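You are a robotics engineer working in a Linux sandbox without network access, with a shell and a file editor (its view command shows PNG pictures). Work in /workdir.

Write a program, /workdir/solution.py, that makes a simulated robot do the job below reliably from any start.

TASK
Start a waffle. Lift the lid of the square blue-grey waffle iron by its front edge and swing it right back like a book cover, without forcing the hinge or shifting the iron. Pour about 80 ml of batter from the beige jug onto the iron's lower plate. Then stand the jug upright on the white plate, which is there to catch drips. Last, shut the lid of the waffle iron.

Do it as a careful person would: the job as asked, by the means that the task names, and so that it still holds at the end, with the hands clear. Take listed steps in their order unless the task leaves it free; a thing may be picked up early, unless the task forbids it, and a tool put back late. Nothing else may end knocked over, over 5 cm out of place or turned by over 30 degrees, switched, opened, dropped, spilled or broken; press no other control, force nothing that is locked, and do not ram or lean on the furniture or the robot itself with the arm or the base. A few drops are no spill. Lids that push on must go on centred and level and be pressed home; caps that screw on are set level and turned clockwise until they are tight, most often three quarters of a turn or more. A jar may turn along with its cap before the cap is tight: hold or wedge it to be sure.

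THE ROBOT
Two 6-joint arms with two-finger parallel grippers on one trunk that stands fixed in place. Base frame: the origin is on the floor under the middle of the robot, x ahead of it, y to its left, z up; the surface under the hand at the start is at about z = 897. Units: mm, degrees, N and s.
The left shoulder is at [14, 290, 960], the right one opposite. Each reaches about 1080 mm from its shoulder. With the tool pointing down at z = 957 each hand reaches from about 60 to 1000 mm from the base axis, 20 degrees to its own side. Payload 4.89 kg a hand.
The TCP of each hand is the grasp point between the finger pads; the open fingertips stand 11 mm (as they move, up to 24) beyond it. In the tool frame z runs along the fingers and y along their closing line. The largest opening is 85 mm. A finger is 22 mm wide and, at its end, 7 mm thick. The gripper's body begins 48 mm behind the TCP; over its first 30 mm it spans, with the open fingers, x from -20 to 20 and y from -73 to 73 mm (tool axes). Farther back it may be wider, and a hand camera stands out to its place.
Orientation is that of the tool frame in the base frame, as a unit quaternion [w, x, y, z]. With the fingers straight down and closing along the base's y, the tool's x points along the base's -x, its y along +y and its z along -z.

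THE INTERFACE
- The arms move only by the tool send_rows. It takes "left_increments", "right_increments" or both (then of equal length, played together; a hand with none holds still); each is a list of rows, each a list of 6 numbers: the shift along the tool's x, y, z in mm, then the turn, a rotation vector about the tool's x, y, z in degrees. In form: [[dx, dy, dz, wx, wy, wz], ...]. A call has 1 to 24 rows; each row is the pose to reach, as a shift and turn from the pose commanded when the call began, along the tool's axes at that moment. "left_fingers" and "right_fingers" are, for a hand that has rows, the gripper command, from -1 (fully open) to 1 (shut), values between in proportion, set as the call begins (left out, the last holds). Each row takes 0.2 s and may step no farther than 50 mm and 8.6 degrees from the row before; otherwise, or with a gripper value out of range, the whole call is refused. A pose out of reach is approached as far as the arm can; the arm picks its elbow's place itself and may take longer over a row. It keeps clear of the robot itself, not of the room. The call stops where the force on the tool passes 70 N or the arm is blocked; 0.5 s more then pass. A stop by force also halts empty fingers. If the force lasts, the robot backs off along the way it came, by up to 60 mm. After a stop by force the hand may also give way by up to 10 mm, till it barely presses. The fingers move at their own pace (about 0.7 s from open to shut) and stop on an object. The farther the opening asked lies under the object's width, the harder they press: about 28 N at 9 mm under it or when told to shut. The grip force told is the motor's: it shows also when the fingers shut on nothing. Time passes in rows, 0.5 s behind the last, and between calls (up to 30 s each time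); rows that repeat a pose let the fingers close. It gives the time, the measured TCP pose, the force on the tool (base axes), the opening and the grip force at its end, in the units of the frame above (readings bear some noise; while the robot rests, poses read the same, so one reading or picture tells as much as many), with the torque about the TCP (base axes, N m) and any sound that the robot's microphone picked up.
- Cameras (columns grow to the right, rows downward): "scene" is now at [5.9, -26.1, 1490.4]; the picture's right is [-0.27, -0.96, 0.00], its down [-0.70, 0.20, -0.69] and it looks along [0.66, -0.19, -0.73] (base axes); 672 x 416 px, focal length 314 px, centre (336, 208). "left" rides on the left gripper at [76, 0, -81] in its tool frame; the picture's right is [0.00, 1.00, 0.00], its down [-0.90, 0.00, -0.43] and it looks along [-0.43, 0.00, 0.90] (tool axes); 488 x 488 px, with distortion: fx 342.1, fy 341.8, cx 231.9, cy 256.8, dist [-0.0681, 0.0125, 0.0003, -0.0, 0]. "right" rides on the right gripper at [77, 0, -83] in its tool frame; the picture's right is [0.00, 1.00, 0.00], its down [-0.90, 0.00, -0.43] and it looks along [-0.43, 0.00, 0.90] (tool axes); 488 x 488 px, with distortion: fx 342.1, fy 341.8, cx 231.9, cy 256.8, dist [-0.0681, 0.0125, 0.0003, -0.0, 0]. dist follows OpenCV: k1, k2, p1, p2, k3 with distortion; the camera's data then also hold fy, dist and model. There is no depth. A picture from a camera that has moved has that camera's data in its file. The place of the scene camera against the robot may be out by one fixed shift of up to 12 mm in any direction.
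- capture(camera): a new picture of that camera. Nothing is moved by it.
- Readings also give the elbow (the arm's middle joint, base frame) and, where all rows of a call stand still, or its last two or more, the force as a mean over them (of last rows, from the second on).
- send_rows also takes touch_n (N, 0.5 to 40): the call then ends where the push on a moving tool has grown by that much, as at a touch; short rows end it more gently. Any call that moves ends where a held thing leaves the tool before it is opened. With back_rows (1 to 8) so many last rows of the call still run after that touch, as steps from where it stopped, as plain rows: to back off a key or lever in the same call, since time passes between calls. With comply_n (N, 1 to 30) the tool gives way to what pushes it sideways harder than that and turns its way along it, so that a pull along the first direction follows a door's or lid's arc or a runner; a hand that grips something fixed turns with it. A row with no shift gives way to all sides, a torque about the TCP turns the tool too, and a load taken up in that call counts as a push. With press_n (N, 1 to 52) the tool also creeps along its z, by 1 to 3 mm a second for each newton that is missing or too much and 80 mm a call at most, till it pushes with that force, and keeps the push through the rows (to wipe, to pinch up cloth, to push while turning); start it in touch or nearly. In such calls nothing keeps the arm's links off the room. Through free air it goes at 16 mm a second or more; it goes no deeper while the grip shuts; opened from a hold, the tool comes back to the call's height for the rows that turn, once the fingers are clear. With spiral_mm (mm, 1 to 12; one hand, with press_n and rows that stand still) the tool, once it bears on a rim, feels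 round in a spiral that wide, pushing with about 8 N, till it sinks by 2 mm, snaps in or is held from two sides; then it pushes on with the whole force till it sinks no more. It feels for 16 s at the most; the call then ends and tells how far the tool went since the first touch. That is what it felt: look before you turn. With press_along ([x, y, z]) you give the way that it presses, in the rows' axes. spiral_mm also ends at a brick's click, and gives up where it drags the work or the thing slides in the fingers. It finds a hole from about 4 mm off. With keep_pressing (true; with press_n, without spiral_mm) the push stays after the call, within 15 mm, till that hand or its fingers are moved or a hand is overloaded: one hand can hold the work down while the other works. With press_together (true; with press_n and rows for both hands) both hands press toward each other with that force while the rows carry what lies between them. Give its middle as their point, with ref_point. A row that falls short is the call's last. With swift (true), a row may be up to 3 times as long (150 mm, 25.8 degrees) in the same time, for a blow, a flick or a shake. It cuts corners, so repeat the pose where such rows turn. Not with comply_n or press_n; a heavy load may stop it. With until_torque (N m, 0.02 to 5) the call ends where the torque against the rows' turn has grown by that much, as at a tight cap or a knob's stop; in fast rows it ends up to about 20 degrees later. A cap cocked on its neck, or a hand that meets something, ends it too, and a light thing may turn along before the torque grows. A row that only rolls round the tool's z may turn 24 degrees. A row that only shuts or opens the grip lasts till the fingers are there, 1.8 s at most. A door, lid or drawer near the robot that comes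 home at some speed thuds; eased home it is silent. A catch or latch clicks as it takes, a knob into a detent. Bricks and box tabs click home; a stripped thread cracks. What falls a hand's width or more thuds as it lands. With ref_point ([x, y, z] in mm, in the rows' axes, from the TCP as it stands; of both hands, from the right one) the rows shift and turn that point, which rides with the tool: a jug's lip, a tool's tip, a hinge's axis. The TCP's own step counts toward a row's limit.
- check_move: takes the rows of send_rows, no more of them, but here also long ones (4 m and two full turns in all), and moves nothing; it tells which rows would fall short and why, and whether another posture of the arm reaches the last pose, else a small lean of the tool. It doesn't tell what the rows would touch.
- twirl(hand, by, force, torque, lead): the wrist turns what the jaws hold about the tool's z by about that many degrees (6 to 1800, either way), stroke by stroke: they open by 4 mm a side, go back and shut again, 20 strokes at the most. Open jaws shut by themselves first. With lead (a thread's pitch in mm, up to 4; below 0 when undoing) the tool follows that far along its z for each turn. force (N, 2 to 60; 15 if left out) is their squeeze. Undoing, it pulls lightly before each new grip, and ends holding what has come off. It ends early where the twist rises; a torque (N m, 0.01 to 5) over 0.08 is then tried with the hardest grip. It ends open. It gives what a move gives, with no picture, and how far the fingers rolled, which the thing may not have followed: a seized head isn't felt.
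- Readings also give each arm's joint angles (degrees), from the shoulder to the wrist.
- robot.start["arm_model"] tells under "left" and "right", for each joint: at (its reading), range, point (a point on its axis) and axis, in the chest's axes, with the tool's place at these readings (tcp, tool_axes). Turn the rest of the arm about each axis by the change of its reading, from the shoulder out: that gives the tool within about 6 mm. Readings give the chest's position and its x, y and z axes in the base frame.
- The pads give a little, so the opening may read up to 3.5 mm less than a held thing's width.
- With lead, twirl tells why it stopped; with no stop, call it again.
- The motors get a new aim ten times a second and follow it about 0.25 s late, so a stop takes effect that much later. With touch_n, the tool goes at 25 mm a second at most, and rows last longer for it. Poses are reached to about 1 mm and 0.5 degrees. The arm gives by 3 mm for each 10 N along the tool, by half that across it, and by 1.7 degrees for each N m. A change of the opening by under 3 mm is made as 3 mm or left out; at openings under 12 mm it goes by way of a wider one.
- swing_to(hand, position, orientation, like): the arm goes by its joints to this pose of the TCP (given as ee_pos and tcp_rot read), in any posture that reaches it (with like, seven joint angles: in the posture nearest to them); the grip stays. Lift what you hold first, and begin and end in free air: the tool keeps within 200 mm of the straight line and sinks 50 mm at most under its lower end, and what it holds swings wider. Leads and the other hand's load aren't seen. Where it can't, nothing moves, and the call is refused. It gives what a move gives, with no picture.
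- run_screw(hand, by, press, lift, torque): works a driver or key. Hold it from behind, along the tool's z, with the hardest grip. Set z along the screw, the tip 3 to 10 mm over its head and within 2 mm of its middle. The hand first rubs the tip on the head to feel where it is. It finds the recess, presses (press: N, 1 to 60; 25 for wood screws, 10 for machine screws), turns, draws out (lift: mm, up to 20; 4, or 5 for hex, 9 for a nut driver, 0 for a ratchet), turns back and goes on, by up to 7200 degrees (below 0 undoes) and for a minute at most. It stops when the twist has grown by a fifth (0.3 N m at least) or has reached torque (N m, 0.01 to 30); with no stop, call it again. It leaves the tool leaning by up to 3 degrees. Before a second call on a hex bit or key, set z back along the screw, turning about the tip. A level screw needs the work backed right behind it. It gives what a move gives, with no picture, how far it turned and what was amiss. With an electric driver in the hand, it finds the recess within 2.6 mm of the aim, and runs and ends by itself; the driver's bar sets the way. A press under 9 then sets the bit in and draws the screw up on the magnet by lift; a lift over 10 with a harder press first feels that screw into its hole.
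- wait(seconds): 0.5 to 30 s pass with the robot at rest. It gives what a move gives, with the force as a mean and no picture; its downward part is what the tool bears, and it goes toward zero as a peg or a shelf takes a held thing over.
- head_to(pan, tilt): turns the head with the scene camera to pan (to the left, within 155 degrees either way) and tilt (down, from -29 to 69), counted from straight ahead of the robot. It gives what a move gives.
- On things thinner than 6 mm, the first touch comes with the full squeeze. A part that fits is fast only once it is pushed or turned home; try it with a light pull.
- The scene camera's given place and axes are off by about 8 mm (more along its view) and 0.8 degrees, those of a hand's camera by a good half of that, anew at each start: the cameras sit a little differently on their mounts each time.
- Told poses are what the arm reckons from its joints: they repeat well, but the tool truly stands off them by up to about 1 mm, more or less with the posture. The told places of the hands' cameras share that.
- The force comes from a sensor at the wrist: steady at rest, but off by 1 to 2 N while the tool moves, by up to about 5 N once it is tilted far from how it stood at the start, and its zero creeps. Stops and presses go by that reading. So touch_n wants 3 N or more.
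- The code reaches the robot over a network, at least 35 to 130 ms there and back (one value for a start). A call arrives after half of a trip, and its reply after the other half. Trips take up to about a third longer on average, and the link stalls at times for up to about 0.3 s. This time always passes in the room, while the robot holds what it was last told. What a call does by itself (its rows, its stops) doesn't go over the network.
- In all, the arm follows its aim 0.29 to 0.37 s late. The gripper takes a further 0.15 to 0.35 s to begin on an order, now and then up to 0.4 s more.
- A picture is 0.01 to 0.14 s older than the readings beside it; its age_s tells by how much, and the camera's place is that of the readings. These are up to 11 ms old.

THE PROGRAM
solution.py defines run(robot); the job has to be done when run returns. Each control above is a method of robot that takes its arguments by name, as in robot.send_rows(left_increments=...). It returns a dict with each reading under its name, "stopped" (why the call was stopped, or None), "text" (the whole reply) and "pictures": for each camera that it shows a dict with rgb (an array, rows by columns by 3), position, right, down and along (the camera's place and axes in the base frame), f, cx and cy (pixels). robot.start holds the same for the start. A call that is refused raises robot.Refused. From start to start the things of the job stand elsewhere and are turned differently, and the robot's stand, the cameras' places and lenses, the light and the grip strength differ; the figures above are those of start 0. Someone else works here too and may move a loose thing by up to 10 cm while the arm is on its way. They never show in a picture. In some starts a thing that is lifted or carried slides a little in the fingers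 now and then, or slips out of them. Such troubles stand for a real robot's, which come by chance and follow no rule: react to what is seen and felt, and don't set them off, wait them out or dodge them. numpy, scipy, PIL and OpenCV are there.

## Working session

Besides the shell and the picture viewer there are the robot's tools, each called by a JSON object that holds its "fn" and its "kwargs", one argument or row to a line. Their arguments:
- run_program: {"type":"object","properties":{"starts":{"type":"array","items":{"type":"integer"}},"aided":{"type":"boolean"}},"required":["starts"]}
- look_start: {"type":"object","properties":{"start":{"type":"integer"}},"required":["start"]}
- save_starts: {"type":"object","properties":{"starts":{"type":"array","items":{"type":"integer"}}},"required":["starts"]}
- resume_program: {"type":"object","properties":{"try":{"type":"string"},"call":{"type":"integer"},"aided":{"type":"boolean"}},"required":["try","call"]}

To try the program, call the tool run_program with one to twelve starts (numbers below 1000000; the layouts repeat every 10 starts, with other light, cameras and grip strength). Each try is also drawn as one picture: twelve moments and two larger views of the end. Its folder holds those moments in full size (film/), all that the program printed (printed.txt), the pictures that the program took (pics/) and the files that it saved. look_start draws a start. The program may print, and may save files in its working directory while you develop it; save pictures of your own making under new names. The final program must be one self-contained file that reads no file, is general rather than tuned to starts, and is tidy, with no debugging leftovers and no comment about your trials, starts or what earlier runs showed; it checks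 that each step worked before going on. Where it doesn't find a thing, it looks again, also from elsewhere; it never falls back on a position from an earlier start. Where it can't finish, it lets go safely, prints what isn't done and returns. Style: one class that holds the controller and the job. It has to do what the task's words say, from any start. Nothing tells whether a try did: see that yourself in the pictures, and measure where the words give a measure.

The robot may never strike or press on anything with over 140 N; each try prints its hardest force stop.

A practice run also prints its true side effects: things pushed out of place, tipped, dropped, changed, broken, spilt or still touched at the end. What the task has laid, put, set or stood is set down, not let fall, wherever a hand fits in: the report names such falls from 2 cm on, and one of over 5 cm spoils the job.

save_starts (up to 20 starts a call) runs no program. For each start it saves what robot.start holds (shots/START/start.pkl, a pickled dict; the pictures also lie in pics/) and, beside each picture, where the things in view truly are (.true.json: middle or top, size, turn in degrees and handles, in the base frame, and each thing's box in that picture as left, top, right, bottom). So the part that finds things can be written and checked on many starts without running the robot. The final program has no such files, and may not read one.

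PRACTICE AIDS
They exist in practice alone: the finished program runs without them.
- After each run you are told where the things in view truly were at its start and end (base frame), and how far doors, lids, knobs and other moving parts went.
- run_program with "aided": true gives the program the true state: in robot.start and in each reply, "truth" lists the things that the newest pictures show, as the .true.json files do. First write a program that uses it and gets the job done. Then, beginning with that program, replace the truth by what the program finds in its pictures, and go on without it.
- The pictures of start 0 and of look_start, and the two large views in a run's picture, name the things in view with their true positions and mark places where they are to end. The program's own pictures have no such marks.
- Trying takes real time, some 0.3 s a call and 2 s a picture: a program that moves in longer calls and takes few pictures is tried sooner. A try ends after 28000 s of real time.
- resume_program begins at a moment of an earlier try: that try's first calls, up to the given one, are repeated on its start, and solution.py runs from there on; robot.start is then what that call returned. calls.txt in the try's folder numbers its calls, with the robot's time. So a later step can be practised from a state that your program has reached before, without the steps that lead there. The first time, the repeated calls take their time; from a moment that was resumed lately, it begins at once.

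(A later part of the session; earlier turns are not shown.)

```bash
cd /workdir; ls dev dev/vis; wc -l dev/*.py; cat dev/build.sh; cat dev/p1_head.py
```

```text
dev:
base.py
build.sh
dbg.py
e1.py
e2.py
e3.py
e4.py
e5.py
e6.py
fake.py
g1.py
g2.py
g3.py
g4.py
g5.py
k0.py
k1.py
k2.py
k3.py
m0.png
m12.png
m18.png
m6.png
mont.py
p1_head.py
p1_old.py
p2_motion.py
p3_engine.py
p3_truth.py
p3_vision.py
p4_job.py
p4_old.py
p5_debug.py
pk.py
summ.py
t_hook.py
t_lid.py
t_lift.py
v.png
v1.png
vis

dev/vis:
a1.py
a2.py
ba.py
dims.json
eng.py
mounts.pkl
off.py
s1.py
s2.py
s3.py
s4.py
s5.py
z1.py
   140 dev/base.py
    24 dev/dbg.py
    20 dev/e1.py
    18 dev/e2.py
    42 dev/e3.py
    27 dev/e4.py
    24 dev/e5.py
    32 dev/e6.py
    69 dev/fake.py
    21 dev/g1.py
     7 dev/g2.py
    13 dev/g3.py
    14 dev/g4.py
    13 dev/g5.py
    16 dev/k0.py
     9 dev/k1.py
    18 dev/k2.py
     9 dev/k3.py
    15 dev/mont.py
   221 dev/p1_head.py
   124 dev/p1_old.py
   255 dev/p2_motion.py
   177 dev/p3_engine.py
    72 dev/p3_truth.py
   145 dev/p3_vision.py
   333 dev/p4_job.py
   325 dev/p4_old.py
    67 dev/p5_debug.py
    13 dev/pk.py
    16 dev/summ.py
    34 dev/t_hook.py
     6 dev/t_lid.py
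    22 dev/t_lift.py
  2341 total
#!/bin/bash
cd /workdir; cat dev/p1_head.py dev/p2_motion.py dev/p3_engine.py dev/p3_vision.py dev/p4_job.py $(for f in "$@"; do echo dev/$f; done) > solution.py; python3 -m py_compile solution.py
"""Start a waffle: open the iron, pour 80 ml of batter, stand the jug on the plate, shut the iron.

Poses are 4x4 matrices in the base frame (mm, degrees). Each thing has a frame at its foot: the
iron's under the middle of its pan with x towards the hinge, the jug's under its axis with x towards
the spout, the plate's under its middle. Things are found by fitting their outlines to the pictures.
"""
from itertools import product
from types import SimpleNamespace

import cv2
import numpy as np
from scipy import ndimage
from scipy.spatial.transform import Rotation

HANDS = ("left", "right")
X, Y, Z = np.eye(3)
COUNTER_Z = 897.0
PORTION_ML = 80.0

# The right arm; the left one is its mirror image.
SHOULDER = np.array([60.0, -420.0, 960.0])
UPPER_ARM, FOREARM, WRIST_SIDE, WRIST_LINK, TOOL_LENGTH = 425.0, 392.0, 134.0, 100.0, 242.0
TOOL_AT_ZERO = np.array([[-1.0, 0, 0], [0, 0, 1], [0, 1, 0]])
JOINT_RANGE = np.array([[-165, 165], [-90, 107], [14, 158], [-60, 235], [18, 162], [-168, 168]], float)
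STEEP, LEVEL = 1, -1  # the wrist's two postures, named after the tool directions that they suit
MIRROR = np.diag([1.0, -1, 1, 1])
CAMERA_IN_TOOL = np.array([76.5, 0, -82.0])
SIGHT_IN_TOOL = np.array([-0.233, 0, 0.972])  # a line of sight that passes clear of the fingers

# The things, each in its own frame.
LID_BAR, LID_HINGE = np.array([-134.7, 0, 82.7]), np.array([100.0, 0, 70])
LID_OPEN = 100.0
PAN_TOP, PAN_HALF = 64.0, 92.0
JUG_HEIGHT, JUG_RADIUS = 120.0, 52.0
JUG_FLOOR, JUG_BORE = 4.0, (45.5, 49.5)  # inner radius at the floor and at the rim
JUG_BAR, JUG_BAR_SLOPE = np.array([-67.5, 0, 101.6]), 8.0  # the upper bar of the handle
PLATE_FLOOR = 8.0
CARRY_HEIGHT = 84.0

# What hides edges from a camera: boxes (low corner, high corner, radius added round them).
BULK = {"iron": [((-97, -74, 0), (81, 74, 40), 25), ((-78, -78, 0), (78, 78, 63), 12)],
        "lid": [((-69, -74, 70), (69, 74, 97), 25), ((-82, -82, 64), (82, 82, 80), 8),
                ((-135, -44, 73), (-135, 44, 93), 10)],
        "jug": [((0, 0, 0), (0, 0, 120), 51)],
        "handle": [((-86, 0, 94), (-50, 0, 112), 8)]}

# Spots on each thing and the range of their colour: L over the picture's median, a and b less the median.
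COLOURS = {"iron": (list(product((-60, 0, 60), (-65, 0, 65), (97,))) + list(product((-122,), (-60, -30, 0, 30, 60), (16, 28))),
                    (0.33, -16, -28), (2.0, -4, -7)),
           "body": (list(product((-20, 0, 20), (-20, 0, 20), (15, 40))), (0.3, -7, -6), (2.0, 7, 18)),
           "plate": (list(product((-50, 0, 50), (-50, 0, 50), (10,))), (0.95, -11, -15), (3.0, 4, 5))}

# Space that the arms leave to the room and to the iron's neighbours: boxes in the iron's frame.
FAR = 3000.0
ROOM = {
    "counter": [((-349, -FAR, -FAR), (FAR, FAR, 0))],
    "wall": [((266, -FAR, 0), (FAR, FAR, FAR)), ((-54, -FAR, 600), (FAR, FAR, FAR))],
    "neighbours": [((-69, -FAR, 0), (FAR, -270, FAR)), ((-109, -FAR, 0), (FAR, -240, 25)),
                   ((-174, 190, 0), (FAR, FAR, 130)), ((-174, 560, 0), (FAR, FAR, 260)),
                   ((-324, 275, 0), (FAR, FAR, 60))],
}


# ---------------------------------------------------------------------- geometry

def unit(v):
    v = np.asarray(v, float)
    return v / np.linalg.norm(v, axis=-1, keepdims=True)


def turn(axis, degrees):
    """Rotation matrix, or a stack of them for several angles."""
    return Rotation.from_rotvec(np.radians(np.asarray(degrees, float))[..., None] * axis).as_matrix()


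def pose(position=(0, 0, 0), rotation=np.eye(3)):
    position = np.asarray(position, float)
    T = np.zeros(np.broadcast_shapes(position.shape[:-1], rotation.shape[:-2]) + (4, 4))
    T[..., :3, :3], T[..., :3, 3], T[..., 3, 3] = rotation, position, 1
    return T


def apply(T, points):
    return np.asarray(points, float) @ np.swapaxes(T[..., :3, :3], -1, -2) + T[..., None, :3, 3]


def swung(centre, axis, degrees):
    """The motion that turns about an axis through a given point."""
    return pose(centre, turn(axis, degrees)) @ pose(-np.asarray(centre, float))


def on_counter(x, y, yaw=0.0, height=0.0):
    return pose((x, y, COUNTER_Z + height), turn(Z, yaw))


def heading(vector):
    return np.degrees(np.arctan2(vector[1], vector[0]))


def lean(T):
    """The angle between a frame's z and the vertical."""
    return np.degrees(np.arccos(np.clip(T[2, 2], -1, 1)))


def pointing(azimuth, pitch):
    """Tool orientation: fingers towards the azimuth, pitched down, closing level, camera underneath."""
    return turn(Z, azimuth) @ turn(Y, pitch + 90)


def gap(a, b):
    """Distance and angle between two poses."""
    angle = Rotation.from_matrix(a[:3, :3].T @ b[:3, :3]).magnitude()
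    return np.linalg.norm(a[:3, 3] - b[:3, 3]), np.degrees(angle)


def straight(a, b, mm, degrees=4.0):
    """Poses from a to b along a straight line, in steps no longer than those given."""
    distance, angle = gap(a, b)
    s = np.linspace(0, 1, int(np.ceil(max(distance / mm, angle / degrees, 1))) + 1)[:, None]
    spin = Rotation.from_matrix(a[:3, :3].T @ b[:3, :3]).as_rotvec()
    return pose(a[:3, 3] + s * (b[:3, 3] - a[:3, 3]), a[:3, :3] @ Rotation.from_rotvec(s * spin).as_matrix())


def circle(radius, z, angles):
    a = np.radians(angles)
    return np.stack(np.broadcast_arrays(radius * np.cos(a), radius * np.sin(a), z), -1)


def beyond(box, points):
    """How far points lie outside a box (frame, low corner, high corner, added radius): sideways, and up or down."""
    frame, low, high, rounding = box
    local = (points - frame[:3, 3]) @ frame[:3, :3]
    excess = np.maximum(low - local, local - high)
    return np.linalg.norm(np.maximum(excess[..., :2], 0), axis=-1) - rounding, excess[..., 2]


# ---------------------------------------------------------------------- outlines

def edge(points, radius=0.0, facing=(0, 0, 0), also=(0, 0, 0), shade=0):
    """Rows (place, direction, facing, also, radius, shade) for both sides of an edge, sharp or rounded.

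    A side counts where it looks both of the ways given. Shade is 1 or -1 if it is brighter or darker beyond."""
    along = unit(np.gradient(points, axis=0, edge_order=2))
    rest = [np.broadcast_to(v, points.shape) for v in (facing, also)]
    rest += [np.broadcast_to(v, len(points)) for v in (radius, shade)]
    return np.vstack([np.column_stack([points, way * along] + rest) for way in (1, -1)])


def line(start, end, count, radius=0.0, **sides):
    return edge(np.linspace(start, end, count), radius, **sides)


def ring(radius, z, count, facing=1, **sides):
    outward = circle(1.0, 0.0, np.linspace(0, 360, count, endpoint=False))
    return edge(radius * outward + z * Z, facing=facing * outward, **sides)


def rectangle(front, back, half, corner, z, fillet, **sides):
    """The edge round a level rectangle with round corners, itself rounded by a fillet."""
    centres = [(x, y * (half - corner), z)
               for x, y in ((back - corner, 1), (front + corner, 1), (front + corner, -1), (back - corner, -1))]
    rows = []
    for k, centre in enumerate(centres):
        outward, side = circle(1.0, 0.0, 90 * k + np.array([15, 45, 75])), circle(1.0, 0.0, 90 * k + 90)
        rows.append(edge(centre + (corner - fillet) * outward, fillet, outward, **sides))
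        run_along = np.linspace(centre, centres[(k + 1) % 4], 14)
        rows.append(edge(run_along + (corner - fillet) * side, fillet, side, **sides))
    return np.vstack(rows)


def tube(corners, radius, counts, **sides):
    """The edges of a round handle that runs through corners, with bends at them."""
    corners = np.array(corners, float)
    bend = 14.5 * unit(np.diff(corners, axis=0))
    starts, ends = np.vstack([corners[0], corners[1:-1] + bend[1:]]), np.vstack([corners[1:-1] - bend[:-1], corners[-1]])
    s = np.array([0.2, 0.4, 0.6, 0.8])[:, None]
    runs = [np.linspace(a, b, count) for a, b, count in zip(starts, ends, counts)]
    runs += [(1 - s) ** 2 * a + 2 * s * (1 - s) * c + s ** 2 * b for a, c, b in zip(ends, corners[1:], starts[1:])]
    return np.vstack([edge(points, radius, **sides) for points in runs])


OUTLINES = {name: np.vstack(edges) for name, edges in {
    "finger": [line((11, 1.6, -24), (11, 1.6, 5), 14, facing=-Y, shade=-1),
               line((11, 6.73, -24), (11, 6.73, -4), 10, facing=Y, shade=-1),
               line((11, 2, -26.23), (11, 5.2, -26.23), 6, facing=-Z, shade=-1),
               line((5.78, 1, 6.09), (5.78, 5, 6.09), 6, 5.22, facing=Z),
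               line((6, 0.2, 11.31), (-5, 0.2, 11.31), 7, facing=Z, shade=1),
               line((-11, 0.2, 3), (-11, 0.2, -23), 14, facing=-X, shade=1)],
    "iron": [rectangle(-121.5, 103, 99.1, 24.6, 32.9, 6.4, also=Z), rectangle(-121.7, 103, 99.3, 24.6, 5.7, 0, also=-Z),
             rectangle(-89.8, 89.6, 89.9, 13, 58.9, 4.2, also=Z, shade=1),
             rectangle(-89.8, 89.6, 89.9, 13, 39.8, 0, also=-Z, shade=1)],
    "lid": [rectangle(-93.2, 94.2, 99.1, 24.9, 88.7, 8.8, also=Z), rectangle(-93.2, 94.2, 99.1, 24.9, 75.2, 3.8, also=-Z),
            rectangle(-91.5, 89.9, 89.9, 2, 66.6, 0, shade=1),
            tube([(-101, 50.3, 82.7), LID_BAR + 50.3 * Y, LID_BAR - 50.3 * Y, (-101, -50.3, 82.7)], 7.6, (6, 20, 6), shade=1)],
    "jug": [ring(51.9, 120, 40), ring(48.7, 120, 40, facing=-1, shade=-1), ring(45.9, 1, 30, also=-Z),
            line((0, 0, 8), (0, 0, 112), 14, np.linspace(47.4, 51.3, 14))],
    "handle": [tube([(-54, 0, 29.6), (-84.1, 0, 35.6), (-87.8, 0, 98), (-55, 0, 103.8)], 5.7, (7, 14, 8)),
               line((52, 12.9, 121.5), (62.1, 2.6, 121.5), 5, facing=X), line((52, -12.9, 121.5), (62.1, -2.6, 121.5), 5, facing=X)],
    "batter": [ring(1.0, 0, 90, shade=1)],
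    "plate": [ring(93.9, 20.4, 48, shade=-1), ring(97.2, 21, 48, shade=1), ring(100.2, 21.1, 48, shade=-1)],
}.items()}


def run(robot):
    WaffleJob(robot).run()


class WaffleJob:
    """The controller and the job. A step that cannot be done raises RuntimeError."""

    def __init__(self, robot):
        self.robot = robot
        self.state = robot.start
        self.aim = {hand: self.tool(hand) for hand in HANDS}
        self.mount = {camera: np.eye(4) for camera in HANDS + ("scene",)}  # true against told place
        self.at = {}  # the frames of the things that have been found
        self.room = None  # the iron's frame as first seen
        self.lid_angle = 0.0
        self.holder = None  # the hand that has the jug
        self.grip = None  # that hand's pose in the jug's frame
```

```bash
cd /workdir; cat dev/p2_motion.py
```

```text
    # ------------------------------------------------------------------ arm model

    def joints(self, hand, T, wrist_sign=None):
        """Joint angles for a stack of tool poses; NaN where the pose is out of reach.

        wrist_sign picks one of the wrist's two postures, by default the present one."""
        sign = wrist_sign or self.wrist_sign(hand)
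        if hand == "left":
            T = MIRROR @ T @ MIRROR
        wrist = T[:, :3, 3] - TOOL_LENGTH * T[:, :3, 2] - SHOULDER
        radius = np.maximum(np.hypot(wrist[:, 0], wrist[:, 1]), WRIST_SIDE)
        q1 = np.arctan2(wrist[:, 1], wrist[:, 0]) - np.arcsin(WRIST_SIDE / radius)
        M = turn(Z, -np.degrees(q1)) @ T[:, :3, :3] @ TOOL_AT_ZERO.T
        q5 = sign * np.arccos(np.clip(M[:, 1, 1], -1, 1))
        q6 = np.arctan2(-sign * M[:, 1, 0], sign * M[:, 1, 2])
        link = np.arctan2(-sign * M[:, 0, 1], -sign * M[:, 2, 1])
        out = np.sqrt(radius ** 2 - WRIST_SIDE ** 2) - WRIST_LINK * np.cos(link)
        up = wrist[:, 2] + WRIST_LINK * np.sin(link)
        cosine = (out ** 2 + up ** 2 - UPPER_ARM ** 2 - FOREARM ** 2) / (2 * UPPER_ARM * FOREARM)
        q3 = np.arccos(np.where(np.abs(cosine) <= 1, cosine, np.nan))
        q2 = np.arctan2(out, up) - np.arctan2(FOREARM * np.sin(q3), UPPER_ARM + FOREARM * np.cos(q3))
        return np.degrees(np.stack([q1, q2, q3, q2 + q3 - link, q5, q6], 1))

    @staticmethod
    def forward(hand, q):
        """Tool poses, and the centres and radii of spheres that cover the arm, for a stack of joint angles."""
        link_frame = turn(Y, q[:, 1] + q[:, 2] - q[:, 3])
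        link = link_frame @ X
        elbow = turn(Y, q[:, 1]) @ (UPPER_ARM * Z)
        wrist = elbow + turn(Y, q[:, 1] + q[:, 2]) @ (FOREARM * Z)
        balls = [(s * elbow + 138 * Y, 58) for s in np.linspace(0, 1, 7)] + [(elbow + 70 * Y, 62), (elbow, 60)]
        balls += [(elbow + s * (wrist - elbow) + 7 * Y, 45) for s in np.linspace(0.15, 0.85, 6)]
        balls += [(wrist - 12 * Y, 47), (wrist + 60 * Y, 45)]
        balls += [(wrist + WRIST_SIDE * Y + s * link, 47) for s in (-15, 45)]
        base = pose(SHOULDER, turn(Z, q[:, 0]))
        centres = apply(base, np.stack([centre for centre, _ in balls], 1))
        rotation = link_frame @ turn(X, -q[:, 4]) @ turn(Y, q[:, 5]) @ TOOL_AT_ZERO
        T = base @ pose(wrist + WRIST_SIDE * Y + WRIST_LINK * link, rotation) @ pose(TOOL_LENGTH * Z)
        if hand == "left":
            T, centres = MIRROR @ T @ MIRROR, centres * (1, -1, 1)
        return T, centres, np.array([radius for _, radius in balls], float)

    def wrist_sign(self, hand):
        return 1 if self.state[hand + "_joint angles"][5] > 0 else -1

    def bodies(self, hand, T, width, wrist_sign=None):
        """Spheres (centres, radii) for the arm, the gripper's body and the fingers along a path."""
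        _, arm, arm_radii = self.forward(hand, self.joints(hand, T, wrist_sign))
        body = np.array([(0, 0, z, 45) for z in (-100, -145, -190, -230, -262)]
                        + [(80, 0, -92, 32), (45, 0, -110, 28), (0, 0, -70, 28)], float)
        fingers = np.array([(0, side * (width / 2 * share + y), z, radius) for side in (1, -1)
                            for share, y, z, radius in ((1, 4, 10, 13), (1, 9, -15, 15), (0.5, 32, -45, 22),
                                                        (0.3, 35, -72, 22))])
        return {"arm": (arm, arm_radii), "hand": (apply(T, body[:, :3]), body[:, 3]),
                "fingers": (apply(T, fingers[:, :3]), fingers[:, 3])}

    @staticmethod
    def jug_spheres(jug):
        points = np.vstack([circle(r, z, np.arange(0, 360, 30)) for r, z in ((45, 4), (47, 60), (48, 116))]
                           + [[(62, 0, 116), (-89, 0, 40), (-89, 0, 100)]])
        return apply(jug, points), np.full(len(points), 5.0)

    # ------------------------------------------------------------------ clearance

    def solids(self):
        """What stands about: name -> list of (frame, low corner, high corner, corner radius)."""
        solids = {}
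        if self.room is None:
            return {"counter": [(on_counter(0, 0), (300, -FAR, -FAR), (FAR, FAR, 150), 0),
                                (on_counter(0, 0), (620, -FAR, -FAR), (FAR, FAR, FAR), 0)]}
        for name, boxes in ROOM.items():
            solids[name] = [(self.room, low, high, 0) for low, high in boxes]
        iron = self.at["iron"]
        lid = iron @ swung(LID_HINGE, Y, self.lid_angle)
        solids["iron"] = [(iron, (-132, -100, 0), (110, 100, 40), 0),
                          (iron, (-PAN_HALF, -PAN_HALF, 0), (110, PAN_HALF, PAN_TOP), 0)]
        solids["lid"] = [(lid, (-96, -99, 64), (106, 99, 98), 0), (lid, (-143, -58, 75), (-96, 58, 91), 0)]
        if "plate" in self.at:
            solids["plate"] = [(self.at["plate"], (0, 0, 0), (0, 0, 21), 103)]
        if "jug" in self.at and self.holder is None:
            solids["jug"] = [(self.at["jug"], (0, 0, 0), (0, 0, JUG_HEIGHT), JUG_RADIUS),
                             (self.at["jug"], (-89, 0, 24), (60, 0, 110), 6)]
        return solids

    @staticmethod
    def solid_distance(solid, centres, radii):
        return (np.hypot(*np.maximum(beyond(solid, centres), 0)) - radii).min()

    @staticmethod
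    def sphere_distance(a, b):
        return (np.linalg.norm(a[0][:, :, None] - b[0][:, None], axis=-1) - a[1][:, None] - b[1]).min()

    def clearance(self, hand, path, width=45.0, touching=(), grip=None, other=None, wrist_sign=None):
        """The least free space in mm along a path of tool poses; -inf if the arm cannot follow it.

        touching names the solids that the fingers, or the jug held with grip, are meant to reach.
        other is the pose of the other hand, if not its present one."""
        path = np.reshape(path, (-1, 4, 4))
        q = self.joints(hand, path, wrist_sign)
        q[:, 4] = np.abs(q[:, 4])
        if not np.all((q > JOINT_RANGE[:, 0]) & (q < JOINT_RANGE[:, 1])) or np.any(np.abs(np.diff(q[:, 5])) > 170):
            return -np.inf
        parts = self.bodies(hand, path, width, wrist_sign)
        if grip is not None:
            parts["jug"] = self.jug_spheres(path @ np.linalg.inv(grip))
        far_hand = self.other(hand)
        far_pose = (self.aim[far_hand] if other is None else other)[None]
        far_parts = list(self.bodies(far_hand, far_pose, 85).values())
        if self.holder == far_hand:
            far_parts.append(self.jug_spheres(far_pose @ np.linalg.inv(self.grip)))
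        own_arm = parts["arm"][0][:, :-4], parts["arm"][1][:-4]
        trunk = (np.eye(4), (-200, -110, 0), (110, 110, 1700), 0)
        free = []
        for part, spheres in parts.items():
            for name, solids in self.solids().items():
                if part == "jug" and name == "jug" or part in ("fingers", "jug") and name in touching:
                    continue
                if part == "hand" and name in touching and name in ("jug", "lid"):
                    continue
                allowance = -15 if part == "arm" else 10 if part == "jug" else 0
                free += [self.solid_distance(solid, *spheres) + allowance for solid in solids]
            free += [self.sphere_distance(spheres, far) - 20 for far in far_parts]
            free.append(self.solid_distance(trunk, *spheres))
            if part != "arm":
                free.append(self.sphere_distance(spheres, own_arm) + 15)
        return min(free)

    # ------------------------------------------------------------------ motion

    @staticmethod
    def other(hand):
        return HANDS[hand == "left"]

    def tool(self, hand):
        w, x, y, z = self.state[hand + "_tcp_rot"]
        return pose(self.state[hand + "_ee_pos"], Rotation.from_quat([x, y, z, w]).as_matrix())

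    def width(self, hand):
        return self.state[hand + "_grip_width"]

    def follow(self, hand, path, width=None, bound=False, **options):
        """Run through tool poses, one per row. Returns why the motion was stopped, or None.

        A hand that is bound to the lid goes on from its last aim rather than from its measured pose."""
        for first in range(0, len(path), 24):
            part = np.asarray(path[first:first + 24])
            origin = self.aim[hand] if bound or first else self.tool(hand)
            steps = np.linalg.inv(origin) @ part
            rows = np.hstack([steps[:, :3, 3], np.degrees(Rotation.from_matrix(steps[:, :3, :3]).as_rotvec())])
            call = {hand + "_increments": rows.round(3).tolist()}
            if width is not None:
                call[hand + "_fingers"] = float(np.clip(1 - width / 42.5, -1, 1))
            self.state = self.robot.send_rows(**call, **options)
            if self.state["stopped"]:
                self.aim[hand] = self.tool(hand)
                return self.state["stopped"]
            self.aim[hand] = part[-1]
        return None

    def drive(self, hand, path, **options):
        """Follow a path on which nothing is to be met."""
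        stop = self.follow(hand, path, **options)
        distance, angle = gap(self.tool(hand), path[-1])
        if stop or distance > 12 or angle > 4:
            raise RuntimeError(f"the {hand} arm did not get through: {stop or 'it fell short'}")

    def set_fingers(self, hand, width):
        self.follow(hand, [self.aim[hand]] * 3, width=width, bound=True)

    def pause(self, seconds):
        self.state = self.robot.wait(seconds=seconds)

    def joint_route(self, hand, poses):
        """Tool poses along straight lines in joint space through the given poses."""
        corners = self.joints(hand, np.array(poses))
        if np.isnan(corners).any():
            return None
        q = np.vstack([np.linspace(a, b, int(np.abs(b - a).max()) + 2) for a, b in zip(corners, corners[1:])])
        T = self.forward(hand, q)[0]
        shift = np.linalg.norm(np.diff(T[:, :3, 3], axis=0), axis=1)
        spin = Rotation.from_matrix(np.swapaxes(T[:-1, :3, :3], 1, 2) @ T[1:, :3, :3]).magnitude()
        rows = np.r_[0, np.cumsum(np.maximum(shift / 36, np.degrees(spin) / 7))]
        marks = np.linspace(0, rows[-1], int(np.ceil(rows[-1])) + 1)
        return self.forward(hand, np.stack([np.interp(marks, rows, column) for column in q.T], 1))[0]

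    def travel(self, hand, goal, width=None):
        """Take an empty hand through free air, by a detour if that leaves more room."""
        start = self.tool(hand)
        if max(gap(start, goal)) < 1:
            return self.set_fingers(hand, width) if width is not None else None
        span = max(self.width(hand), width or 0)
        enough = min(35, self.clearance(hand, start, span) - 3, self.clearance(hand, goal, span) - 3)
        offsets = [None, (0, 0, 70), (-40, 0, 150), (-110, 0, 60), (-60, 0, 240)]
        detours = sorted(product((False, True), range(5), range(5)), key=lambda d: 3 * d[0] + d[1] + d[2])
        best, most = None, -np.inf
        for by_park, leave, arrive in detours:
            poses = [start] + ([pose(offsets[leave]) @ start] if leave else [])
            poses += [self.park_pose(hand)] * by_park + ([pose(offsets[arrive]) @ goal] if arrive else []) + [goal]
            path = self.joint_route(hand, poses)
            free = -np.inf if path is None else self.clearance(hand, path[1:], span)
            if free > most:
                best, most = path, free
            if most >= max(enough, 3):
                break
        if most < min(enough, 0) or best is None:
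            raise RuntimeError(f"no free way for the {hand} arm")
        self.drive(hand, list(best[1:]) + [goal], width=width)

    def park_pose(self, hand, wrist_sign=None):
        side = 1 if hand == "left" else -1
        if (wrist_sign or self.wrist_sign(hand)) == STEEP:
            return pose((320, side * 620, 1270), pointing(0, 90))
        return pose((545, side * 540, 1300), pointing(side * 5, 0) @ turn(Z, 180))

    def set_wrist(self, hand, wrist_sign):
        """Change the wrist's posture, in the free air of the parking place."""
        if self.wrist_sign(hand) == wrist_sign:
            return
        self.park(hand)
        goal = self.park_pose(hand, wrist_sign)
        like = np.insert(self.joints(hand, goal[None], wrist_sign)[0], 2, 0)
        x, y, z, w = Rotation.from_matrix(goal[:3, :3]).as_quat()
        self.state = self.robot.swing_to(hand=hand, position=goal[:3, 3].tolist(), orientation=[w, x, y, z],
                                         like=like.tolist())
        self.aim[hand] = self.tool(hand)
        if self.wrist_sign(hand) != wrist_sign:
            raise RuntimeError(f"the {hand} wrist did not turn over")

    def park(self, hand):
        self.travel(hand, self.park_pose(hand))

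    def viewpoint(self, hands, target, distances, pitches, azimuths, other=None):
        """The best (clearance, hand, tool pose) from which a hand camera sees a point, preferring early options."""
        best = (-np.inf, -np.inf, None, None)
        for hand, distance, pitch, azimuth in product(hands, distances, pitches, azimuths):
            rotation = pointing(azimuth, pitch)
            T = pose(target - rotation @ (CAMERA_IN_TOOL + distance * SIGHT_IN_TOOL), rotation)
            beside = other if self.holder else self.park_pose(self.other(hand))
            free = self.clearance(hand, T, 85, other=beside)
            merit = (min(free, 30) - 0.02 * abs(azimuth - azimuths[0]) - 0.3 * abs(pitch - pitches[0])
                     - 0.1 * abs(distance - distances[0]))
            if merit > best[0]:
                best = (merit, free, hand, T)
        return best[1:]

    def go_and_look(self, hands, target, distances, pitches, azimuths):
        """Point the camera of a free hand at a target. Returns the hand, or None if there is no room for it."""
        hands = [hand for hand in hands if hand != self.holder]
        free, hand, T = self.viewpoint(hands, target, distances, pitches, azimuths)
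        if free < 5:
            return None
        if not self.holder:
            self.park(self.other(hand))
        self.travel(hand, T, width=85)
        return hand
```

```bash
cd /workdir; cat dev/p3_engine.py
```

```text
    # ------------------------------------------------------------------ fitting outlines to pictures

    def look(self, camera):
        """Take a picture. Returns it with its gradients, its camera's data and the parts of the robot in the way."""
        picture = self.robot.capture(camera=camera)["pictures"][camera]
        axes = Rotation.from_matrix(np.column_stack([picture["right"], picture["down"], picture["along"]]))
        lab = cv2.cvtColor(np.asarray(picture["rgb"], np.float32) / 255, cv2.COLOR_RGB2Lab)
        soft = cv2.GaussianBlur(lab * np.float32((1, 1.5, 1.5)), (0, 0), 0.8)
        gx, gy = (cv2.Sobel(soft, cv2.CV_32F, dx, 1 - dx, scale=1 / 8) for dx in (1, 0))
        energy = (gx * gx + gy * gy).sum(2, keepdims=True) + 1.5 ** 2
        spheres = [spheres for hand in HANDS
                   for part, spheres in self.bodies(hand, self.tool(hand)[None], self.width(hand)).items()
                   if hand != camera or part == "fingers"]
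        return SimpleNamespace(
            lab=lab, slope=(gx, gy), grain=np.stack([(gx * gx - gy * gy).sum(2), 2 * (gx * gy).sum(2)], -1) / energy,
            frame=pose(picture["position"], axes.as_matrix()) @ self.mount[camera],
            focal=np.array([picture["f"], picture.get("fy", picture["f"])]),
            centre=np.array([picture["cx"], picture["cy"]]), lens=np.asarray(picture.get("dist", np.zeros(5)), float),
            spheres=(np.vstack([centres[0] for centres, _ in spheres]), np.hstack([radii for _, radii in spheres])))

    @staticmethod
    def project(view, points):
        local = (points - view.frame[:3, 3]) @ view.frame[:3, :3]
        depth = np.maximum(local[..., 2], 1e-3)
        x, y = np.clip(local[..., 0] / depth, -2, 2), np.clip(local[..., 1] / depth, -2, 2)
        k1, k2, p1, p2, k3 = view.lens
        r2 = x * x + y * y
        gain = 1 + r2 * (k1 + r2 * (k2 + r2 * k3)) + 2 * p1 * y + 2 * p2 * x
        return np.stack([x * gain + p2 * r2, y * gain + p1 * r2], -1) * view.focal + view.centre

    @staticmethod
    def sample(image, pixels):
        return cv2.remap(image, *np.moveaxis(pixels.astype(np.float32), -1, 0), cv2.INTER_LINEAR)

    @staticmethod
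    def parts(thing, T, extra=0.0):
        """(outline, frames) for the parts of a thing; extra is the opening, the lid's angle or the batter's level."""
        extra = np.asarray(extra, float)
        if thing == "fingers":
            return [("finger", T @ side @ pose(extra[..., None] / 2 * Y)) for side in (np.eye(4), MIRROR)]
        if thing == "iron":
            return [("iron", T), ("lid", T @ swung(LID_HINGE, Y, extra))]
        if thing == "jug":
            return [("jug", T), ("handle", T)]
        if thing == "body":
            return [("jug", T)]
        if thing == "batter":
            radius = np.interp(extra, (JUG_FLOOR, JUG_HEIGHT), JUG_BORE)[..., None, None]
            return [("batter", pose(T[..., :3, 3] + extra[..., None] * T[..., :3, 2], radius * np.eye(3)))]
        return [(thing, T)]

    def contour(self, view, parts, thin=1):
        """For each edge point of the parts: its place, pixel, outward direction, shade and whether it shows."""
        columns = []
        for name, T in parts:
            rows, turned = OUTLINES[name][::thin], np.swapaxes(T[..., :3, :3], -1, -2)
            centre, along, radius = apply(T, rows[:, :3]), unit(rows[:, 3:6] @ turned), rows[:, 12:13]
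            sight = centre - view.frame[:3, 3]
            sight -= (sight * along).sum(-1, keepdims=True) * along
            distance = np.linalg.norm(sight, axis=-1, keepdims=True) + 1e-9
            share = np.minimum(radius / distance, 1)
            normal = (np.sqrt(1 - share ** 2) * np.cross(along, sight) - share * sight) / distance
            points = centre + radius * normal
            pixels = self.project(view, points)
            step = self.project(view, points + along) - pixels + 1e-9
            shows = (share < 0.9) & np.all((pixels > 4) & (pixels < np.array(view.lab.shape[1::-1]) - 5), -1, keepdims=True)
            for way in (rows[:, 6:9], rows[:, 9:12]):
                shows &= (normal * (way @ turned)).sum(-1, keepdims=True) >= 0
            columns.append((points, pixels, unit(step[..., ::-1] * (1, -1)), np.broadcast_to(rows[:, 13:], shows.shape), shows))
        points, pixels, normals, shades, shows = (np.concatenate(column, -2) for column in zip(*columns))
        return points, pixels, normals, shades[..., 0], shows[..., 0]

    def hidden(self, view, points, thing, parts):
        """Which points of a thing lie behind its own parts, another thing or the robot."""
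        if thing in ("fingers", "batter"):
            return np.zeros(len(points), bool)
        way = view.frame[:3, 3] - points
        centres, radii = view.spheres
        share = np.clip(((centres[:, None] - points) * way).sum(-1) / (way * way).sum(-1), 0, 1)
        blocked = (np.linalg.norm(points + share[..., None] * way - centres[:, None], axis=-1) < radii[:, None]).any(0)
        ray = points[:, None] + np.linspace(0.1, 1, 60)[:, None] ** 2 * way[:, None]
        standing = {name: T for other in self.at for name, T in self.parts(other, self.frame(other), self.lid_angle)}
        for name, T in {**standing, **dict(parts)}.items():
            for box in BULK.get(name, ()):
                blocked |= (np.maximum(*beyond((T, *box), ray)) < -4).any(1)
        return blocked

    def agreement(self, view, parts_at, candidates, blur):
        """For each candidate, how well the picture's edges run along the outline."""
        field = cv2.GaussianBlur(view.grain, (0, 0), blur)
        thin = sum(len(OUTLINES[name]) for name, _ in parts_at(candidates[0])) // 150 + 1
        scores = []
        for batch in np.array_split(candidates, len(candidates) // 500 + 1):
            _, pixels, normals, _, shows = self.contour(view, parts_at(batch), thin)
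            nx, ny, grain = normals[..., 0], normals[..., 1], self.sample(field, pixels)
            along = grain[..., 0] * (nx * nx - ny * ny) + grain[..., 1] * 2 * nx * ny
            scores.append((shows * along).sum(1) / (shows.sum(1) + 10))
        return np.concatenate(scores)

    def likeness(self, view, thing, frames):
        """For each frame, the share of the thing's spots that have its colour."""
        spots, low, high = COLOURS[thing]
        median = np.median(view.lab.reshape(-1, 3), 0)
        colours = (self.sample(view.lab, self.project(view, apply(frames, spots))) - median * (0, 1, 1)) / (median[0], 1, 1)
        return np.all((colours > low) & (colours < high), -1).mean(-1)

    def nearest_edges(self, view, pixels, normals, shades, reach):
        """The offset in pixels from each outline point to the likeliest edge across it, and a weight for it."""
        steps = np.arange(-2 * reach, 2 * reach + 0.1, 0.25)
        slope = 0
        for shift in (-1, 0, 1):
            at = (pixels + shift * normals[:, ::-1] * (1, -1))[:, None] + steps[:, None] * normals[:, None]
            slope = slope + sum(self.sample(g, at) * normals[:, k, None, None] for k, g in enumerate(view.slope)) / 3
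        strength = np.linalg.norm(slope, axis=-1) * (shades[:, None] * slope[..., 0] >= 0)
        strength = ndimage.gaussian_filter1d(strength, 1.5, axis=1)
        left, middle, right = strength[:, :-2], strength[:, 1:-1], strength[:, 2:]
        merit = ((middle > left) & (middle >= right)) * middle / (middle + 4) * np.exp(-0.5 * (steps[1:-1] / reach) ** 2)
        best = np.arange(len(pixels)), merit.argmax(1)
        left, middle, right = left[best], middle[best], right[best]
        offset = steps[1:-1][best[1]] + 0.125 * (left - right) / np.minimum(left - 2 * middle + right, -1e-9)
        return offset, (merit[best] > 0) * middle ** 2 / (middle ** 2 + 1.5 ** 2)

    def refine(self, view, thing, parts_at, values, spread):
        """Move an outline onto the edges near it. Returns the share of it that they support, and the values."""
        for reach in (4, 3, 2, 1.5, 1, 1):
            nudged = values + np.vstack([0 * spread, np.diag(spread) / 100])
            points, pixels, normals, shades, shows = self.contour(view, parts_at(nudged))
            use = np.flatnonzero(shows[0])
            use = use[~self.hidden(view, points[0, use], thing, parts_at(values))]
            if len(use) < 10:
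                return 0.0, values
            offset, weight = self.nearest_edges(view, pixels[0, use], normals[0, use], shades[0, use], reach)
            effect = 100 * ((pixels[1:, use] - pixels[0, use]) * normals[0, use]).sum(-1)
            step = np.zeros(len(values))
            for _ in range(4):
                weighted = effect * weight / (1 + (2 * (offset - step @ effect) / reach) ** 2) ** 2
                step = np.linalg.solve(weighted @ effect.T + np.eye(len(values)),
                                       weighted @ offset - values / np.maximum(spread, 1e-6) * (spread > 0))
            values = values + step * spread
        return (weight * (np.abs(offset - step @ effect) < 1)).sum() / (len(use) + 10), values

    def fit(self, view, thing, guess, extra=0.0, pivot=(0, 0, 0), blur=2.5, tries=3, by_colour=False, **freedom):
        """Find a thing near a guessed frame. Returns (support from 0 to 1, frame, extra).

        Each of x, y, z, rx, ry, rz (along and about the guess's axes) and more (added to extra) that may
        change is given as (the range searched either way, the step), or as its likely size alone."""
        def placed(v):
            shifted = pose(v[..., :3] + pivot, Rotation.from_rotvec(np.radians(v[..., 3:6])).as_matrix())
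            return guess @ shifted @ pose(-np.asarray(pivot, float)), extra + v[..., 6]

        def parts_at(v):
            return self.parts(thing, *placed(v))

        spread, step = np.array([np.broadcast_to(freedom.get(name, 0), 2)
                                 for name in ("x", "y", "z", "rx", "ry", "rz", "more")], float).T
        axes = [np.arange(-(s // d), s // d + 1) * d if s > d else [0.0] for s, d in zip(spread, step)]
        candidates = np.stack(np.meshgrid(*axes), -1).reshape(-1, 7)
        scores = self.agreement(view, parts_at, candidates, blur)
        if by_colour:
            scores *= self.likeness(view, thing, placed(candidates)[0]) ** 2
        results = []
        for _ in range(min(tries, len(candidates))):
            start = candidates[scores.argmax()]
            support, values = self.refine(view, thing, parts_at, start, spread)
            if by_colour:
                support *= min(1, 0.2 + self.likeness(view, thing, placed(values[None])[0])[0])
            results.append((support, values))
            scores[np.all(np.abs(candidates - start) <= 2.5 * step, axis=1)] = -np.inf
        support, values = max(results, key=lambda result: result[0])
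        return (support, *placed(values))

    def frame(self, thing):
        """Where a thing is now."""
        if thing == "jug" and self.holder:
            return self.tool(self.holder) @ np.linalg.inv(self.grip)
        return self.at[thing]
```

```bash
cd /workdir; cat dev/p3_vision.py
```

```text
    # ------------------------------------------------------------------ finding the things

    def calibrate(self, hand):
        """Correct the place of a hand's camera by where it sees the open fingers."""
        for roll in (0, 40, -40):
            self.travel(hand, self.park_pose(hand) @ pose(rotation=turn(Z, roll)), width=85)
            view, tool = self.look(hand), self.tool(hand)
            support, seen, _ = self.fit(view, "fingers", tool, self.width(hand), pivot=CAMERA_IN_TOOL,
                                        x=(18, 2), y=(14, 1.6), z=(22, 2.5), rx=0.3, ry=0.3, rz=0.3)
            if support > 0.55:
                self.mount[hand] = np.linalg.inv(view.frame) @ tool @ np.linalg.inv(seen) @ view.frame
                return
        raise RuntimeError(f"the {hand} camera does not make out its fingers")

    def overviews(self):
        """Yield pictures of the counter: by the head from several angles, then by each free hand."""
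        free_hands = [hand for hand in HANDS if hand != self.holder]
        for hand in free_hands:
            self.park(hand)
        for pan, tilt in ((0, 45), (-25, 50), (25, 40)):
            self.state = self.robot.head_to(pan=pan, tilt=tilt)
            yield self.look("scene")
        for hand, side in product(free_hands, (0, -250, 250)):
            if self.go_and_look([hand], on_counter(600, side)[:3, 3], (480, 400), (60, 75), (0, 30, -30)):
                yield self.look(hand)

    def spot(self, view, thing):
        """Search all the counter in a picture for a thing's rough place."""
        support, T, _ = self.fit(view, "body" if thing == "jug" else thing, on_counter(640, 0), self.lid_angle,
                                 blur=1.5, tries=6, by_colour=True, x=(250, 7), y=(550, 7))
        found = support > (0.42 if thing == "jug" else 0.25)
        if found:
            self.at[thing] = T
        return found

    def survey(self):
        for hand in HANDS:
            self.calibrate(hand)
        for view in self.overviews():
            missing = [thing for thing in ("iron", "jug", "plate") if thing not in self.at and not self.spot(view, thing)]
            if not missing:
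                break
        else:
            raise RuntimeError("not found: the " + ", the ".join(missing))
        self.room = self.at["iron"]
        self.locate("iron")
        self.room = self.at["iron"]

    def locate(self, thing):
        """Fix a thing's place from close by. If it is not near its last place, look for it everywhere."""
        inspect = {"iron": self.inspect_iron, "jug": self.inspect_jug, "plate": self.inspect_plate}[thing]
        if inspect(0) or inspect(40):
            return
        for view in self.overviews():
            if self.spot(view, thing) and (inspect(0) or inspect(-40)):
                return
        raise RuntimeError(f"the {thing} was not found")

    def inspect_iron(self, azimuth):
        """Measure the iron's place and its lid's angle from above its front."""
        iron, shut = self.at["iron"], self.lid_angle < 20
        target, distance, pitches = ((-45, 0, 90), 330, (70, 60)) if shut else ((0, 0, 130), 420, (50, 60))
        hand = self.go_and_look(HANDS, apply(iron, [target])[0], (distance,), pitches, azimuth + np.array([0, 20, -20]))
        if not hand:
            return False
        view = self.look(hand)
        guesses = (self.fit(view, "iron", iron, self.lid_angle, x=(130, 5), y=(130, 5), rz=(16, 4)),
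                   self.fit(view, "iron", iron, 50, x=(15, 5), y=(15, 5), more=(52, 1.5)))
        support, iron, angle = max((self.fit(view, "iron", T, angle, blur=1.5, tries=5, x=(14, 2), y=(14, 2), z=0.5,
                                             rz=(4.5, 1.5), more=1) for _, T, angle in guesses), key=lambda fit: fit[0])
        self.note("inspect iron", support, iron, angle)
        if support > 0.4:
            self.at["iron"], self.lid_angle = iron, float(angle)
        return support > 0.4

    def confirm_lid(self, hand):
        """Measure the lid again from just before its handle. False if it is not where it was taken to be."""
        freedom = dict(x=3, y=(10, 2), more=(8, 0.5))
        if self.lid_angle < 20:
            freedom = dict(x=(10, 2), y=(10, 2), z=1, rz=1, more=(4, 1))
        support, iron, angle = self.fit(self.look(hand), "iron", self.at["iron"], self.lid_angle, **freedom)
        self.note("confirm iron", support, iron, angle)
        if support > 0.38:
            self.at["iron"], self.lid_angle = iron, float(angle)
        return support > 0.38

    def inspect_jug(self, azimuth):
        """Measure the standing jug's place and turn from straight above."""
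        jug = self.at["jug"]
        hand = self.go_and_look(HANDS, jug[:3, 3] + JUG_HEIGHT * Z, (230, 200), (103.5, 90),
                                azimuth + np.array([0, 30, -30, 60, -60]))
        if not hand:
            return False
        view = self.look(hand)
        _, jug, _ = self.fit(view, "body", jug, x=(130, 4), y=(130, 4))
        on_handle, jug, _ = self.fit(view, "handle", jug, blur=1.5, tries=5, rz=(180, 1.5))
        support, jug, _ = self.fit(view, "jug", jug, x=1, y=1, rz=1)
        self.note("inspect jug", support, jug, on_handle)
        found = support > 0.38 and on_handle > 0.15
        if found:
            self.at["jug"] = jug
        return found

    def confirm_jug(self, hand):
        """Measure the jug again from just before its handle. False if it is not where it was taken to be."""
        support, jug, _ = self.fit(self.look(hand), "jug", self.at["jug"], pivot=JUG_BAR,
                                   x=(12, 2), y=(12, 3), z=1, rz=(9, 3))
        self.note("confirm jug", support, jug, 0)
        if support > 0.42:
            self.at["jug"] = jug
        return support > 0.42

    def inspect_plate(self, azimuth):
        """Measure the plate's place with a free hand's camera."""
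        hand = self.go_and_look(HANDS, self.at["plate"][:3, 3] + 20 * Z, (380, 330), (103.5, 85, 65),
                                azimuth + np.array([0, 30, -30, 60, -60, 90, -90]))
        if not hand:
            return False
        view = self.look(hand)
        _, plate, _ = self.fit(view, "plate", self.at["plate"], x=(130, 4), y=(130, 4))
        support, plate, _ = self.fit(view, "plate", plate, blur=1, tries=5, x=(6, 1), y=(6, 1), z=1)
        self.note("inspect plate", support, plate, 0)
        if support > 0.4:
            self.at["plate"] = on_counter(*plate[:2, 3])
        return support > 0.4

    def watch_grip(self):
        """See with the holding hand's camera how the jug sits in the fingers."""
        view, jug = self.look(self.holder), self.frame("jug")
        support, jug, _ = self.fit(view, "jug", jug, pivot=JUG_BAR, x=(6, 2), y=(6, 3), z=0.5, rx=1, ry=(8, 1), rz=1)
        self.note("watch grip", support, jug, 0)

    def read_level(self, watcher):
        """The batter's level above the foot of the held jug, seen from straight above; None if it is not made out."""
        self.pause(1.5)
        view, rim = self.look(watcher), JUG_HEIGHT * Z
        on_rim, jug, _ = self.fit(view, "jug", self.frame("jug"), pivot=rim, tries=5, x=(16, 2), y=(16, 2), z=(4, 2), rz=(8, 2))
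        on_batter, jug, level = self.fit(view, "batter", jug, 55, pivot=rim, blur=1.5, tries=5,
                                         more=(50, 2), rx=(6, 1), ry=(6, 1))
        self.note("level", on_rim, jug, (round(on_batter, 2), round(float(level), 2), round(lean(jug), 2)))
        if on_rim < 0.4 or on_batter < 0.35:
            return None
        self.grip = np.linalg.inv(jug) @ self.tool(self.holder)
        return float(level)
```

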